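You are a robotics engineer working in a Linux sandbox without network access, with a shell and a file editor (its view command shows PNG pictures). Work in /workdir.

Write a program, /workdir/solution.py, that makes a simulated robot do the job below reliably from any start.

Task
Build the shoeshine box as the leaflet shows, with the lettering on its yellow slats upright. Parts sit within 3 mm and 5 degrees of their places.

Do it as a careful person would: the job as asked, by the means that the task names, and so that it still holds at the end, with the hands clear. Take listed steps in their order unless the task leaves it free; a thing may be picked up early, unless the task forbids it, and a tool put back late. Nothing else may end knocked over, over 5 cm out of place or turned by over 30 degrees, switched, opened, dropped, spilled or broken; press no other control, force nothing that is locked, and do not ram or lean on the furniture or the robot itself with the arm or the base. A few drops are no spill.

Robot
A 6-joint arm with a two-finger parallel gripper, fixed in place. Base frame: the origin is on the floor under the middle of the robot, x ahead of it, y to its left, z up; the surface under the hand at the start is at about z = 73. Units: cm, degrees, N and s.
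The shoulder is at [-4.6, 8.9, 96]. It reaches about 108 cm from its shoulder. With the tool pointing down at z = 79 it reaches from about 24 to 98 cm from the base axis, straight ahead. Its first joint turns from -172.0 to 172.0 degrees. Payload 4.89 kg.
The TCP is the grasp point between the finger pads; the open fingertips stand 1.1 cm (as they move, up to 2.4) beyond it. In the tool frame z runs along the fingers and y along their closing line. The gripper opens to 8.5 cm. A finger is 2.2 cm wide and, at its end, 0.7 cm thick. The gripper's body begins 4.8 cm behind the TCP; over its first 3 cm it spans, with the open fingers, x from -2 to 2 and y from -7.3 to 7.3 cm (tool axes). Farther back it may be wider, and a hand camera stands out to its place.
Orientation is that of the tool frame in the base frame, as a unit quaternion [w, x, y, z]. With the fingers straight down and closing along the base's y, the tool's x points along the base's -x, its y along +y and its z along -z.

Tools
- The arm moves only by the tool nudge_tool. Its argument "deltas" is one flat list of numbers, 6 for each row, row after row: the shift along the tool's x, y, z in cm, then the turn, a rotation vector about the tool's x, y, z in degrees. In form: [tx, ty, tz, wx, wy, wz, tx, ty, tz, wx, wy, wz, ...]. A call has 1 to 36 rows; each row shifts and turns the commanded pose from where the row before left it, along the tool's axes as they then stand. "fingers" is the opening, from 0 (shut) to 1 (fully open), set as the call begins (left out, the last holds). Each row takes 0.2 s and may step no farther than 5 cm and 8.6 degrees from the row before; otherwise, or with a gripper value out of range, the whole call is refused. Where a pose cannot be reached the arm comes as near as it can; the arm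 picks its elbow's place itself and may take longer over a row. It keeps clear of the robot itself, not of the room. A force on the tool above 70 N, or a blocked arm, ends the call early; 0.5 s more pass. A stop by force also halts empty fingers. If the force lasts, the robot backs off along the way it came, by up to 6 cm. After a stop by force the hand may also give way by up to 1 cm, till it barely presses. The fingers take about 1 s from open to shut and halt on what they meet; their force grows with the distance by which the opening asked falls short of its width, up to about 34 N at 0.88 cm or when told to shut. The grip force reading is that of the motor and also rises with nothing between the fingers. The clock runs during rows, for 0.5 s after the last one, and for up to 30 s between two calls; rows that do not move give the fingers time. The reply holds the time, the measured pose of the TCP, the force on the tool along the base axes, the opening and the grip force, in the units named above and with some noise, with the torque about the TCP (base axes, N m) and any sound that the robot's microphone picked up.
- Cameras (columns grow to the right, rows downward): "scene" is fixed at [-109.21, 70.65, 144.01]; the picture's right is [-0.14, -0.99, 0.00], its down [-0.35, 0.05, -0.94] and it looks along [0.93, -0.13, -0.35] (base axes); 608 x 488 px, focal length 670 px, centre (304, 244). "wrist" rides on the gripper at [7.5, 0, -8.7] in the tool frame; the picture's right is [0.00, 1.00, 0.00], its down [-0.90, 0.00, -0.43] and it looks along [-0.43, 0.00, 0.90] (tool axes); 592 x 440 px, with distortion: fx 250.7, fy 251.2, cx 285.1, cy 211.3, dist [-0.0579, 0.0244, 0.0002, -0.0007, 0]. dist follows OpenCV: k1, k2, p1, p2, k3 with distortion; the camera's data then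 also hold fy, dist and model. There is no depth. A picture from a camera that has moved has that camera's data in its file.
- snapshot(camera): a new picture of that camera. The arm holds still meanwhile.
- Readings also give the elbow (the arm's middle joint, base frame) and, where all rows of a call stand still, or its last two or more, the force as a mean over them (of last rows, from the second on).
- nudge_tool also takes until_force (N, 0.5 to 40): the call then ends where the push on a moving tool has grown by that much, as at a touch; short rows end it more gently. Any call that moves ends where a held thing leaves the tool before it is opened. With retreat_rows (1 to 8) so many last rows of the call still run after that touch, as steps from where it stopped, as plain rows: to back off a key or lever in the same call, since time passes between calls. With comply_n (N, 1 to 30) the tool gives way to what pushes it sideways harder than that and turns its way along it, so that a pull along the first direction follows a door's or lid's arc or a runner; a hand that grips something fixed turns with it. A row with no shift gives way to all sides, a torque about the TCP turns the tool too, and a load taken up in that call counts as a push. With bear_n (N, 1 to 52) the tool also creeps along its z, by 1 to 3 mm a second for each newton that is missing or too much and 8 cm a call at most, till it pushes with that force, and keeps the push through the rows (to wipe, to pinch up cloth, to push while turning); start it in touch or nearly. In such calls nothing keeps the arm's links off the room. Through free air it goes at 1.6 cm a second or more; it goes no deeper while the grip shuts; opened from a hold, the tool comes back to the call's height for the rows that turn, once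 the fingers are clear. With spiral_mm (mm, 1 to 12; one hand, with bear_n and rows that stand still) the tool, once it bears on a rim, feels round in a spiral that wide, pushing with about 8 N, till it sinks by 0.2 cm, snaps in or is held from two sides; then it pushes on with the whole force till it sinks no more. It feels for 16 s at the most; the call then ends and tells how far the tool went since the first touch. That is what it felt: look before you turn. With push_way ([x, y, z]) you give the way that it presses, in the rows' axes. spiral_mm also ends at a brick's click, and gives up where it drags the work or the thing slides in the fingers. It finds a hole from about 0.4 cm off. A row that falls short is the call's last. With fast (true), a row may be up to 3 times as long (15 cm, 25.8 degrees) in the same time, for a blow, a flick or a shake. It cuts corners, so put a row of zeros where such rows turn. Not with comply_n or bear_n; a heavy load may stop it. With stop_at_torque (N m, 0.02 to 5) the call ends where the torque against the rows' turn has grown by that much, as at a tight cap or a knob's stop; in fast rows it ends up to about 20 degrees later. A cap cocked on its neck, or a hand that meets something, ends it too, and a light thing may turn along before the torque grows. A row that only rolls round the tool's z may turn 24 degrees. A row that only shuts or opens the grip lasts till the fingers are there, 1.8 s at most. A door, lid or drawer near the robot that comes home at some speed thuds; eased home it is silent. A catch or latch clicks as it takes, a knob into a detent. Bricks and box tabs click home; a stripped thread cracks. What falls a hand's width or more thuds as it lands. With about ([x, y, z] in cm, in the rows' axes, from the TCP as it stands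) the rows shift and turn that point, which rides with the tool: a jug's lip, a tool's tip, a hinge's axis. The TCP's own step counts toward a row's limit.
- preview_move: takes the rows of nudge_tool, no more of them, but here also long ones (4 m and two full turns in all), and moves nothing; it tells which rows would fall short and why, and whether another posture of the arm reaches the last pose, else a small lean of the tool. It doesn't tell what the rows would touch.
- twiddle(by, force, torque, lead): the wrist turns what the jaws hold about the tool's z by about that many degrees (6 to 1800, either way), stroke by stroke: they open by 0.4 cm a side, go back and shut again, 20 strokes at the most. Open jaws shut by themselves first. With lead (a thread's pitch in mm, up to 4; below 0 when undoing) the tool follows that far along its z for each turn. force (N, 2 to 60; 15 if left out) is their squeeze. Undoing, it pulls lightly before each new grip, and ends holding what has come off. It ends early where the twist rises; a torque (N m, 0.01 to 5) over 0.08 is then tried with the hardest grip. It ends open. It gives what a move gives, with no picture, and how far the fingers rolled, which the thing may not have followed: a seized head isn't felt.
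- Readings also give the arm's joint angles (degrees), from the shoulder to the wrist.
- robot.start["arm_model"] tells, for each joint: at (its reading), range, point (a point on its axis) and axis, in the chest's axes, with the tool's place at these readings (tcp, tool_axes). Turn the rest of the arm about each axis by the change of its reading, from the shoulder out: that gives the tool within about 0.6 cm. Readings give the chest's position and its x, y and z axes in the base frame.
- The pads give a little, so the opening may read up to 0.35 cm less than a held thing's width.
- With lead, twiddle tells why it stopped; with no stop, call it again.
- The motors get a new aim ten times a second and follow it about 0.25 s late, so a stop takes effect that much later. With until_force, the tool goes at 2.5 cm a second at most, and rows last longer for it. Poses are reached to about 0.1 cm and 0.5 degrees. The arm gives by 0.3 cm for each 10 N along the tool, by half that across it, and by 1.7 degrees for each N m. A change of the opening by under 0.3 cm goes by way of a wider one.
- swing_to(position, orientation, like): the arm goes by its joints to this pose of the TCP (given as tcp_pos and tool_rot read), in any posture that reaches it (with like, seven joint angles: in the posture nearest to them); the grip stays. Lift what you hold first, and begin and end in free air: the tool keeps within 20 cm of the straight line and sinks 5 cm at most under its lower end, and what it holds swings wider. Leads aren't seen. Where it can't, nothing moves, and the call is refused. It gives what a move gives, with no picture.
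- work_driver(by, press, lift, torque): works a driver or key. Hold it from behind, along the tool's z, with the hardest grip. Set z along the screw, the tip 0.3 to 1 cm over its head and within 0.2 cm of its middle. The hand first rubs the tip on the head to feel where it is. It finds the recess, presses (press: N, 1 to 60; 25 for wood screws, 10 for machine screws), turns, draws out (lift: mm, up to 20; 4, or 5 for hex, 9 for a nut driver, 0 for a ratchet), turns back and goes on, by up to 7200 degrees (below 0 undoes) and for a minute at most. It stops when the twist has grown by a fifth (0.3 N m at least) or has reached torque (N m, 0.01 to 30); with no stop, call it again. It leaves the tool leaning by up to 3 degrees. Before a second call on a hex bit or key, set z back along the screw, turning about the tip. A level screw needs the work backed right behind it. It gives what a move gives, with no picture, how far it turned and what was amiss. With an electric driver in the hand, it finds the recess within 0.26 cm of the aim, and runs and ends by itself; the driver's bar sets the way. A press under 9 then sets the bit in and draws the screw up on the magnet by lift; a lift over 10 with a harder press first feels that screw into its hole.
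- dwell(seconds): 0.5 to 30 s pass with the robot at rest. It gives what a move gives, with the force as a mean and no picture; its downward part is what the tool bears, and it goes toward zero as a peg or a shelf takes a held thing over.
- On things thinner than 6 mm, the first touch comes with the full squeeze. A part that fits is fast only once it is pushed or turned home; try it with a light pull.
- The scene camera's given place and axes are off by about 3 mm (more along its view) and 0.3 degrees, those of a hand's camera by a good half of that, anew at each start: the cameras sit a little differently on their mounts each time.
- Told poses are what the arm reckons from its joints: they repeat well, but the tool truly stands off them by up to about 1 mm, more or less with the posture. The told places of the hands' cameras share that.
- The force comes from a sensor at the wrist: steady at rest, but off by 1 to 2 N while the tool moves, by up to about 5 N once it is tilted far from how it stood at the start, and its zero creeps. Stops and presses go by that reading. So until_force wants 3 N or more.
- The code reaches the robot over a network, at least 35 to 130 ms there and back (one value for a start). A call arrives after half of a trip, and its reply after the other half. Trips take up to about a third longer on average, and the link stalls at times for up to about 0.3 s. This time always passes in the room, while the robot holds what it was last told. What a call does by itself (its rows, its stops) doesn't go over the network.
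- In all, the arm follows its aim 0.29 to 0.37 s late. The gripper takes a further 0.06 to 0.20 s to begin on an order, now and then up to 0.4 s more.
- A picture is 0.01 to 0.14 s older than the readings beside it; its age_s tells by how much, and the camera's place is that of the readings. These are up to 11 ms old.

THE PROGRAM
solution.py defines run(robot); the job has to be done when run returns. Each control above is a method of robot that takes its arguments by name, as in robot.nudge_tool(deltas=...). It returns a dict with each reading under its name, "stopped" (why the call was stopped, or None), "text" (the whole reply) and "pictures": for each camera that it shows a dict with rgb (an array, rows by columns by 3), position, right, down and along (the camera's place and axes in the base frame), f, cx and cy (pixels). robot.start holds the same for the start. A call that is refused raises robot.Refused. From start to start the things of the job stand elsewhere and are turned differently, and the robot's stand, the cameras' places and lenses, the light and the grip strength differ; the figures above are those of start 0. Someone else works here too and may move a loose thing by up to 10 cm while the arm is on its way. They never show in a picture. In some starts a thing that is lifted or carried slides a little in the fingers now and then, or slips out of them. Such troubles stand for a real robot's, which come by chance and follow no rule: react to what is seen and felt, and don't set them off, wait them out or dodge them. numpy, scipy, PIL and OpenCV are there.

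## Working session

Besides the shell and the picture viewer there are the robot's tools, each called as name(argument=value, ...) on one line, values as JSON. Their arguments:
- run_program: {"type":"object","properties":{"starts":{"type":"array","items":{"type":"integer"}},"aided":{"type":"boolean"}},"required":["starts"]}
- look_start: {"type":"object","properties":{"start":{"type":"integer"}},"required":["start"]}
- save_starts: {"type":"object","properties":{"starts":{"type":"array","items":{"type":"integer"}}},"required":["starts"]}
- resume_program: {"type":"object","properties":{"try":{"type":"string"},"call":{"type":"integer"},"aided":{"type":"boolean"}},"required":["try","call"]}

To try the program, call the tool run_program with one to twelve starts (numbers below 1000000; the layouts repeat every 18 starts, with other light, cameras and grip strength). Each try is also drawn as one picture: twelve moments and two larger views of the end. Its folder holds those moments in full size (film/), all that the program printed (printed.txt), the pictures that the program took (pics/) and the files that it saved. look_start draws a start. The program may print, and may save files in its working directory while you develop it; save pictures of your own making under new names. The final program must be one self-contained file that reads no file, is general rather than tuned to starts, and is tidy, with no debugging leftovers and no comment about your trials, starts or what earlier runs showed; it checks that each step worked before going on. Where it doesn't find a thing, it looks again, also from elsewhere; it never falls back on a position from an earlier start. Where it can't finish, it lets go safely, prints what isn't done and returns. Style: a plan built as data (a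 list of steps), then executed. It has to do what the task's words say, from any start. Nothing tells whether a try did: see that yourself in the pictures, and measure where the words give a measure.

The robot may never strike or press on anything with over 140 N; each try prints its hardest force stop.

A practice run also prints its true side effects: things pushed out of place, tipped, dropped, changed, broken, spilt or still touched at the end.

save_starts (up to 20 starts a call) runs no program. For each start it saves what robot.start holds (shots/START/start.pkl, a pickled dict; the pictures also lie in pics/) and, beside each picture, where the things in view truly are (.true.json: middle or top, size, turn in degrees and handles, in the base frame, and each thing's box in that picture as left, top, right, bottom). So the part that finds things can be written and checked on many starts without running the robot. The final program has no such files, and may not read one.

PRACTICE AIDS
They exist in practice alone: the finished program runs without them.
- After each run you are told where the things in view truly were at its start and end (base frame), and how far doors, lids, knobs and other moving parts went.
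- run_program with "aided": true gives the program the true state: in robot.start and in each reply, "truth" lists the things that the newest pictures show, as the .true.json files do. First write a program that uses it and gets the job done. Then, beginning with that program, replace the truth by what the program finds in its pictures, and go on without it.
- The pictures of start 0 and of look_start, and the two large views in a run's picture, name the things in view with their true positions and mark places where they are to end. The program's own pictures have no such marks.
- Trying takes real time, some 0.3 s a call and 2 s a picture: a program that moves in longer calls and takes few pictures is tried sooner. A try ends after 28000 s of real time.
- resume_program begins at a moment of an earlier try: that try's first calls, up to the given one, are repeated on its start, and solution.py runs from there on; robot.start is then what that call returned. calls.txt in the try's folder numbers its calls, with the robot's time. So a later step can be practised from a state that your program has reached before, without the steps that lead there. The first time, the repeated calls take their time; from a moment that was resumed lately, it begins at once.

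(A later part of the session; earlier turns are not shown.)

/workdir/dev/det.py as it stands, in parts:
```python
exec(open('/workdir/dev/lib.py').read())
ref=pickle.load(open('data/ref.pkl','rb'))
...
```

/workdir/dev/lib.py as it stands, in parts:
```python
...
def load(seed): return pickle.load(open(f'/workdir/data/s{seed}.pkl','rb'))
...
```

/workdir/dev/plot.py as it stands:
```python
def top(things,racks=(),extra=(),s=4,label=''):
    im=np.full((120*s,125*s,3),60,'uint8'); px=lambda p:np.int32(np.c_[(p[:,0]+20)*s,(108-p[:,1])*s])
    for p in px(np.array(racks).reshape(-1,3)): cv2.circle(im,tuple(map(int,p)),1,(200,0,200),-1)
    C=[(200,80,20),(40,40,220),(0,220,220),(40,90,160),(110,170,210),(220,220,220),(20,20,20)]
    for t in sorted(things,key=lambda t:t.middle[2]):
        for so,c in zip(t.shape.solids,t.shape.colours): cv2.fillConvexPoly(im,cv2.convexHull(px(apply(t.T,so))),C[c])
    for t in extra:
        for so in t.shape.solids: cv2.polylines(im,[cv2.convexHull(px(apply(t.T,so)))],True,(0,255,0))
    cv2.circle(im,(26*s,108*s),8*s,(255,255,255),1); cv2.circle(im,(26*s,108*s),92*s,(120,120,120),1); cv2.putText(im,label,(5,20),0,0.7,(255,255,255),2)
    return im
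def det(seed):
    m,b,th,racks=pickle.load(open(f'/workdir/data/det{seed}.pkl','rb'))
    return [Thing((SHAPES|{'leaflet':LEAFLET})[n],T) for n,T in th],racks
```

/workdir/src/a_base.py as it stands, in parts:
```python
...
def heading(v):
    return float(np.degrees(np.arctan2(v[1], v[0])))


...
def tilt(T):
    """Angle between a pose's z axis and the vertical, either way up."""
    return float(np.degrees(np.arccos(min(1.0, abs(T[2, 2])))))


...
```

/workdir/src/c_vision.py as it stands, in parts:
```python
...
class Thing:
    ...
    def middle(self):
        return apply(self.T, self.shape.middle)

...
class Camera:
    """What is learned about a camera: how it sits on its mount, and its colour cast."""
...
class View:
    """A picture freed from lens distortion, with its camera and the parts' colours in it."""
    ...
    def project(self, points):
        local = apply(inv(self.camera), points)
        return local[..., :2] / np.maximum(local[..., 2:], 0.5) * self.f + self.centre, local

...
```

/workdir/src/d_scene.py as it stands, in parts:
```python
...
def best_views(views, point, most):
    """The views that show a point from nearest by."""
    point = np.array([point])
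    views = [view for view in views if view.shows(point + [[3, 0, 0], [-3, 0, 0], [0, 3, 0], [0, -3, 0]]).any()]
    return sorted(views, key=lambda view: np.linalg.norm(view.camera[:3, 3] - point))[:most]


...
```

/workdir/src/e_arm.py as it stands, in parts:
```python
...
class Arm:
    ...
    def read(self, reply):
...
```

View /workdir/start0/pics/000_scene.png

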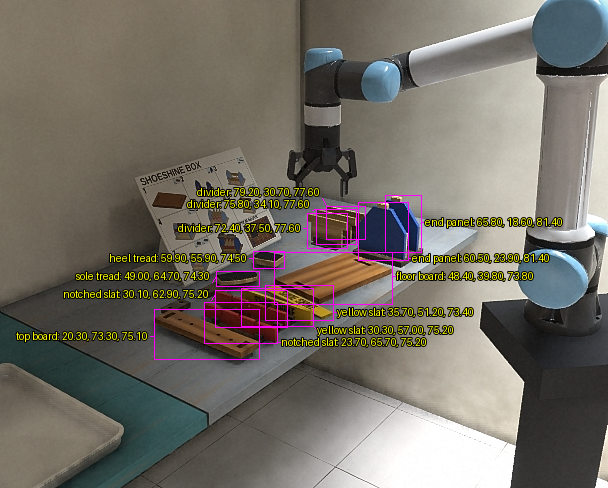

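```bash
cd /workdir && ls runs | tail -30; ls runs/012_start4; cat runs/012_start4/log.txt | head -150
```

```text
006_start20
006_start21
006_start23
006_start4
007_start24
007_start25
007_start26
007_start27
007_start28
007_start29
007_start30
007_start31
007_start32
007_start33
007_start34
007_start35
008_start4
009_start4
010_start19
010_start23
010_start28
010_start4
011_start28
012_start19
012_start20
012_start23
012_start28
012_start29
012_start4
013_start19
calls.txt
film
film.png
log.txt
pics
printed.txt
shots.pkl
solution.py
[22] scene [ 0.09 -0.36 -0.16] [-0.14  0.06  0.16] [0.77 0.74 0.95 0.68 0.75 0.74 0.94 0.92 0.89 0.89 0.95 0.89 0.67]
[22] first end panel
[22]   grip [42.9 20.3 81.3] 0.0 3.2
[25]   track end panel [  0.53 216.  ] [-0.04  0.01 -0.04] [0. 0. 0.]
[27]   track end panel [  0.49 212.  ] [-0.04  0.04 -0.01] [0.2 0.1 0.1]
[28]   at grip [-0.04  0.02  0.06]
[29]   width 1.2 [ 1.1  -0.08  0.21] [-0.04  0.02  0.06]
[34]   load [array([  0.43, 113.  ]), array([  0.89, 121.  ])] [-0.13  0.02 -0.03] [ 0.1 -0.3 -0. ]
[34]   track floor board [  0.83 211.  ] [-0.05  0.05  0.  ] [-0.1  0.   0. ]
[35]   align [0.02 0.02 0.02] [ 0.25  0.09 -0.15]
[38]   press -0.05 [-1.37  1.34  4.67] [-0.15 -0.07 -0.04] None
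[40]   press -0.07 [-3.28  1.81 11.31] [-0.22 -0.11 -0.07] None
[44]   track floor board [  0.8 233. ] [-0.02  0.   -0.  ] [ 0.  0. -0.]
[44]   track end panel [  0.6 175. ] [-0.04  0.04 -0.04] [-0.1 -0.1 -0.2]
[44] second end panel
[44]   grip [48.2 15.  81.3] 0.0 3.2
[47]   track end panel [  0.55 215.  ] [-0.05 -0.07 -0.03] [-0.2  0.1 -0.3]
[49]   track end panel [  0.51 212.  ] [-0.01  0.02 -0.01] [ 0.1 -0.   0.1]
[50]   at grip [ 0.06 -0.04  0.01]
[51]   width 1.2 [0.39 0.61 0.36] [ 0.06 -0.04  0.01]
[57]   load [array([  0.49, 112.  ]), array([  0.88, 197.  ])] [ 0.07  0.01 -0.07] [ 0.  -0.2 -0.2]
[57]   track floor board [  0.85 164.  ] [ 0.07 -0.02  0.  ] [-0. -0. -0.]
[57]   track end panel [  0.7 111. ] [-0.02 -0.05 -0.06] [-0.   0.1  0.2]
[58]   align [ 0.01 -0.14 -0.03] [0.49 0.23 0.13]
[59]   align [-0.   -0.03  0.01] [0.49 0.23 0.13]
[62]   press -0.04 [-0.23  0.07  1.79] [-0.14  0.12  0.  ] None
[64]   press -0.05 [-0.56 -0.17  6.94] [-0.17  0.25 -0.01] None
[66]   press -0.05 [-1.61 -1.18 14.14] [-0.25  0.21 -0.02] None
[70]   track floor board [  0.79 170.  ] [ 0.   -0.03  0.  ] [ 0.   0.  -0.1]
[70]   track end panel [  0.74 136.  ] [-0.   -0.02 -0.01] [-0.   0.1  0.1]
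[70]   track end panel [  0.55 208.  ] [-0.05  0.02 -0.06] [-0.2 -0.1 -0. ]
[70] first yellow slat
[70]   grip [20.4 46.6 74.7] 0.0 2.8
[72]   track yellow slat [  0.94 108.  ] [-0.04  0.01 -0.  ] [-0.  0. -0.]
[74]   track yellow slat [  0.93 108.  ] [ 0.   -0.01  0.01] [0.  0.1 0. ]
[75]   at grip [-0.11  0.01  0.01]
[76]   width 0.8 [-0.21 -0.06  0.13] [-0.11  0.01  0.  ]
[81]   load [array([ 0.77, 39.  ]), array([ 0.9, 78. ])] [-0.02 -0.08  0.01] [-0.1 -0.2  0. ]
[81]   track floor board [  0.7 115. ] [-0.05  0.01 -0.  ] [-0.  -0.   0.1]
[81]   track end panel [  0.55 150.  ] [0.09 0.02 0.02] [ 0.1 -0.3 -0.1]
[81]   track end panel [ 0.76 29.  ] [-0.06  0.05 -0.01] [-0.   0.1 -0.6]
[82]   align [-0.05 -0.09  0.1 ] [ 0.28 -0.19  0.03]
[83]   align [-0.06  0.   -0.  ] [ 0.28 -0.19  0.03]
[84]   align [-0.06  0.    0.01] [ 0.28 -0.19  0.03]
[87]   way [ 1.1  1.3 -0.9] [-0.17  0.18 -0.01] None
[88]   way [-0.1  0.5 -0.8] [-0.09 -0.02 -0.02] None
[89]   way [-0.1  1.  -0.4] [-0.13  0.   -0.01] None
[90]   way [ 0.3  0.6 -1. ] [-0.08  0.06 -0.01] None
[93]   press -0.05 [-1.01 -0.02  6.93] [-0.05  0.1   0.02] None
[95]   press -0.06 [-2.23 -0.67 14.16] [-0.19  0.24  0.02] None
[99]   track floor board [ 0.71 96.  ] [ 0.03 -0.02 -0.01] [-0. -0.  0.]
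[99]   track end panel [ 0.52 88.  ] [-0.04  0.04 -0.03] [ 0.5  0.2 -0.1]
[99]   track end panel [ 0.65 22.  ] [-0.02 -0.01  0.  ] [0.1 0.1 0.1]
[99]   track yellow slat [  0.92 106.  ] [0.06 0.05 0.01] [-0.1  0.2 -0. ]
[99] second yellow slat
[99]   grip [12.5 52.5 75.2] 0.0 2.8
[101]   track yellow slat [  0.94 108.  ] [-0.02  0.01  0.03] [-0.  0. -0.]
[103]   track yellow slat [  0.93 108.  ] [ 0.   -0.01  0.01] [0.  0.1 0. ]
[104]   at grip [-0.14  0.    0.09]
[105]   width 0.8 [0.34 0.38 0.3 ] [-0.14 -0.01  0.1 ]
[110]   load [array([ 0.74, 39.  ]), array([ 0.86, 89.  ])] [-0.02 -0.09  0.05] [-0.1  0.1  0.1]
[110]   track floor board [ 0.74 78.  ] [0.02 0.01 0.01] [ 0. -0. -0.]
[110]   track end panel [  0.51 139.  ] [ 0.06 -0.01  0.01] [-0.1 -0.3 -0.3]
[110]   track end panel [ 0.72 26.  ] [-0.05 -0.06  0.  ] [-0.1  0.1  0.3]
[110]   track yellow slat [  0.93 100.  ] [-0.01  0.03 -0.01] [ 0.4 -0.1 -0.1]
[111]   align [-0.09 -0.09  0.13] [ 0.29 -0.2   0.04]
[112]   align [0.02 0.   0.04] [ 0.29 -0.2   0.04]
[114]   way [ 0.7  0.8 -0.1] [-0.1   0.13 -0.01] None
[115]   way [0.2 0.1 0.1] [ 0.02  0.04 -0.01] None
[116] TRUTH end panel [41.5, 42.8, 81.4] -141.0 1 off [-0.03  0.09  0.12]
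[116]   way [-0.3  0.2 -0.1] [-0.01 -0.04 -0.03] None
[117]   way [ 0.2  0.4 -0.7] [-0.06  0.04 -0.02] None
[119] EXTRA {'stopped in row 9': "the force on the tool changed by as much as was asked; the commanded pose now lies on the row's line, as far along as the tool got"} stopped in row 9: the force on the tool changed by as much as was asked; the commanded pose now lies on the row's line, as far along as the tool got
[120]   press 0.0 [-0.12  0.46  0.23] [-0.11  0.03 -0.03] None
[122]   press -0.01 [-0.24 -0.23  4.92] [-0.1   0.08 -0.04] None
[124]   press -0.02 [-1.61 -1.7  13.12] [-0.17  0.18 -0.05] None
[128]   track floor board [ 0.83 47.  ] [-0.04  0.01  0.  ] [ 0.  0. -0.]
[128]   track end panel [ 0.44 77.  ] [-0.04  0.02 -0.03] [-0.2  0.   0.2]
[128]   track end panel [ 0.49 21.  ] [-0.03  0.08  0.  ] [ 0.5  0.1 -0.1]
[128]   track yellow slat [ 0.94 87.  ] [-0.    0.02  0.01] [ 0.1 -0.1  0.1]
[128]   track yellow slat [  0.92 107.  ] [0.06 0.06 0.02] [-0.1  0.1  0.1]
[128] first notched slat
[128]   grip [ 9.  58.7 75.2] 0.0 2.8
[130]   track notched slat [  0.85 122.  ] [-0.02  0.01 -0.  ] [-0.1  0.1  0. ]
[132]   track notched slat [  0.89 117.  ] [-0.   -0.02 -0.  ] [ 0.1  0.1 -0. ]
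[133]   at grip [-0.09  0.08  0.06]
[134]   width 0.8 [ 0.09  0.14 -0.16] [-0.09  0.08  0.06]
[139]   load [array([ 0.82, 40.  ]), array([ 0.92, 79.  ])] [-0.   -0.07 -0.01] [-0.1 -0.1  0.1]
[139]   track floor board [ 0.4 78. ] [ 0.01 -0.   -0.  ] [-0.  0.  0.]
[139]   track end panel [  0.53 137.  ] [0.03 0.01 0.05] [-0.1  0.1  0.2]
[139]   track end panel [ 0.54 21.  ] [ 0.03 -0.06 -0.01] [-0.2 -0.1  0. ]
[139]   track yellow slat [0. 0.] [0. 0. 0.] [0. 0. 0.]
[139]   track yellow slat [ 0.92 98.  ] [ 0.   -0.01  0.  ] [-0.1 -0.1  0.1]
[140]   align [ 0.01 -0.04 -0.13] [ 0.12 -0.32 -0.23]
[142]   way [ 0.6  0.1 -0.8] [-0.01  0.08 -0.04] None
[143]   way [ 0.   0.1 -0.6] [-0.03  0.02 -0.02] None
[144]   way [ 0.  -0.6  0. ] [ 0.07  0.03 -0.02] None
[145]   way [ 0.1  0.3 -0.1] [-0.05  0.02 -0.03] None
[147]   press -0.01 [-0.13 -0.71  3.66] [0.04 0.12 0.02] None
[149]   press -0.04 [-1.25 -0.64 10.73] [-0.1   0.09  0.02] None
[153]   track floor board [ 0.45 65.  ] [-0.01  0.    0.  ] [-0.  0.  0.]
[153]   track end panel [  0.5 123. ] [-0.03 -0.05 -0.04] [-0.4  0.  -0.1]
[153]   track end panel [ 0.78 38.  ] [ 0.01  0.04 -0.05] [0. 0. 0.]
[153]   track yellow slat [ 0.06 49.  ] [0.   0.02 0.  ] [-0.   0.  -0.1]
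[153]   track yellow slat [ 0.91 91.  ] [-0.   -0.04 -0.01] [ 0.1  0.1 -0.2]
[153]   track notched slat [  0.89 115.  ] [0.   0.01 0.01] [-0.   0.1 -0.2]
[153] second notched slat
[153]   grip [ 5.9 65.7 74.7] 1.6 2.8
[156]   track notched slat [  0.87 122.  ] [-0.04 -0.02  0.02] [ 0.1 -0.   0.1]
[158]   track notched slat [  0.84 120.  ] [ 0.02  0.02 -0.  ] [-0.   0.1  0. ]
[159]   at grip [-0.05 -0.04 -0.02]
[160]   width 0.8 [ 0.27  0.23 -0.19] [-0.05 -0.04 -0.02]
[165]   load [array([ 0.84, 48.  ]), array([  0.91, 105.  ])] [-0.   -0.05  0.02] [-0.1 -0.1  0.2]
[165]   track floor board [ 0.66 73.  ] [ 0. -0. -0.] [-0.  -0.  -0.1]
[165]   track end panel [  0.56 130.  ] [0.03 0.02 0.05] [ 0.4 -0.  -0.3]
[165]   track end panel [ 0.5 11. ] [0.01 0.01 0.01] [ 0.1 -0.1 -0. ]
[165]   track yellow slat [ 0.89 49.  ] [ 0.   -0.01  0.01] [0.2 0.  0.1]
[165]   track yellow slat [0. 0.] [0. 0. 0.] [0. 0. 0.]
[165]   track notched slat [  0.71 119.  ] [0.02 0.02 0.01] [ 0.2 -0.1 -0.1]
[166]   align [-0.    0.11 -0.1 ] [ 0.1  -0.44 -0.2 ]
[167]   align [-0.   -0.01 -0.01] [ 0.1  -0.44 -0.2 ]
[169]   way [ 0.7  0.5 -0.4] [-0.08  0.11 -0.02] None
[170]   way [ 0.7  0.  -0.7] [-0.03  0.1  -0.02] None
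[171]   way [ 0.6  0.5 -0.1] [-0.07  0.11 -0.02] None
[172]   way [-0.2  0.  -0.5] [ 0.01 -0.02 -0.02] None
[174]   press 0.03 [ 0.01  0.5  -0.38] [-0.05  0.01 -0.01] None
[176]   press -0.02 [0.5  0.38 5.28] [-0.19  0.28 -0.01] None
[178]   press -0.04 [-1.3  -0.78 13.  ] [-0.11  0.21  0.  ] None
[182]   track floor board [ 0.76 60.  ] [ 0.01 -0.    0.  ] [0.  0.  0.1]
[182]   track end panel [  0.52 132.  ] [ 0.01  0.04 -0.02] [ 0.3 -0.1 -0. ]
[182]   track end panel [ 0.65 40.  ] [-0.03  0.09  0.02] [0.5 0.1 0. ]
[182]   track yellow slat [ 0.89 49.  ] [ 0. -0. -0.] [-0.1 -0.1  0. ]
[182]   track yellow slat [ 0.06 50.  ] [0. 0. 0.] [0. 0. 0.]
[182]   track notched slat [  0.74 108.  ] [-0.02  0.01 -0.  ] [ 0.3 -0.1  0.1]
[182]   track notched slat [  0.85 118.  ] [ 0.06 -0.08  0.03] [ 0.2  0.1 -0.1]
[182] first divider
[182]   grip [61.6 27.1 77.6] 2.7 2.6
[185]   track divider [ 0.91 93.  ] [-0.02  0.07 -0.01] [-0.  -0.1 -0. ]
[187]   track divider [ 0.91 97.  ] [0.01 0.   0.01] [-0.   0.2 -0. ]
[188]   at grip [-0.09 -0.04  0.02]
[189]   width 0.61 [-0.5   0.75  0.15] [-0.1  -0.    0.02]
[195]   load [array([ 0.84, 51.  ]), array([ 0.86, 66.  ])] [-0.1   0.02  0.04] [ 0.   0.3 -0. ]
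[195]   track floor board [  0.81 114.  ] [ 0.03  0.06 -0.  ] [-0.  0.  0.]
[195]   track end panel [  0.39 109.  ] [-0.    0.04 -0.04] [-0.   0.1 -0.1]
[195]   track end panel [  0.85 123.  ] [ 0.05 -0.11 -0.01] [-0.7  0.1  0.2]
[195]   track yellow slat [0. 0.] [-0.    0.06 -0.05] [-0.1  0.   0. ]
[195]   track yellow slat [ 0.86 48.  ] [ 0.    0.09 -0.02] [ 0.5 -0.1 -0.2]
[195]   track notched slat [ 0.8 76. ] [ 0.04  0.05 -0.03] [-0.1 -0.1  0. ]
[195]   track notched slat [  0.82 115.  ] [ 0.06  0.08 -0.01] [ 0.1  0.  -0.1]
[196]   align [-0.03 -0.09  0.06] [ 0.32 -0.3  -0.05]
```

```bash
cd /workdir && cat > /tmp/v1.py <<'E'
exec(open('/workdir/dev/lib.py').read()); exec(open('/workdir/dev/plot.py').read())
ims=[]
for seed in (18,24,26,27,25,30,33):
    things,racks=det(seed)
    S=load(seed); cam=Camera()
    V=[View(s['pic'],cam,s['tool'],8.5) for s in S if s['tag']=='survey']
    for t in things:
        if t.shape in (SLAT,NOTCHED) and tilt(t.T)>15:
            print(seed,t.shape.name,t.middle.round(1),round(heading(t.T[:3,0])),'z axis',t.T[:3,2].round(2),'y',t.T[:3,1].round(2))
            v=best_views(V,t.middle,1)[0]; u=v.project(t.middle[None])[0][0].astype(int)
            im=np.clip(v.image[:,:,::-1],0,255).astype('uint8'); im=cv2.copyMakeBorder(im,150,150,150,150,0)
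            c=im[u[1]+150-110:u[1]+150+110,u[0]+150-130:u[0]+150+130]; c=cv2.resize(c,None,fx=1.8,fy=1.8,interpolation=cv2.INTER_CUBIC)
            cv2.putText(c,str(seed),(5,25),0,0.8,(0,255,0),2); ims.append(c)
while len(ims)%3: ims.append(ims[0]*0)
cv2.imwrite('v/a.png',np.vstack([np.hstack(ims[i:i+3]) for i in range(0,len(ims),3)]))
E
python3 /tmp/v1.py
```

```text
18 yellow slat [35.7 51.1 73.4] 34 z axis [ 0.55 -0.83 -0.01] y [ 0.   -0.01  1.  ]
24 yellow slat [34.4 45.  73.4] -133 z axis [ 0.73 -0.69 -0.01] y [-0.    0.01 -1.  ]
26 yellow slat [28.5 58.7 73.4] 57 z axis [ 0.84 -0.54 -0.01] y [ 0.01 -0.01  1.  ]
27 yellow slat [31.7 62.4 73.6] 51 z axis [ 0.77 -0.63 -0.07] y [ 0.06 -0.04  1.  ]
25 notched slat [ 5.8 67.  74.2] 44 z axis [-0.6   0.61  0.51] y [-0.36  0.37 -0.86]
30 notched slat [ 5.4 66.5 73.4] -135 z axis [-0.71  0.71  0.01] y [ 0.   -0.01  1.  ]
33 notched slat [10.3 78.4 73.6] -135 z axis [-0.7   0.69 -0.15] y [-0.11  0.11  0.99]
```

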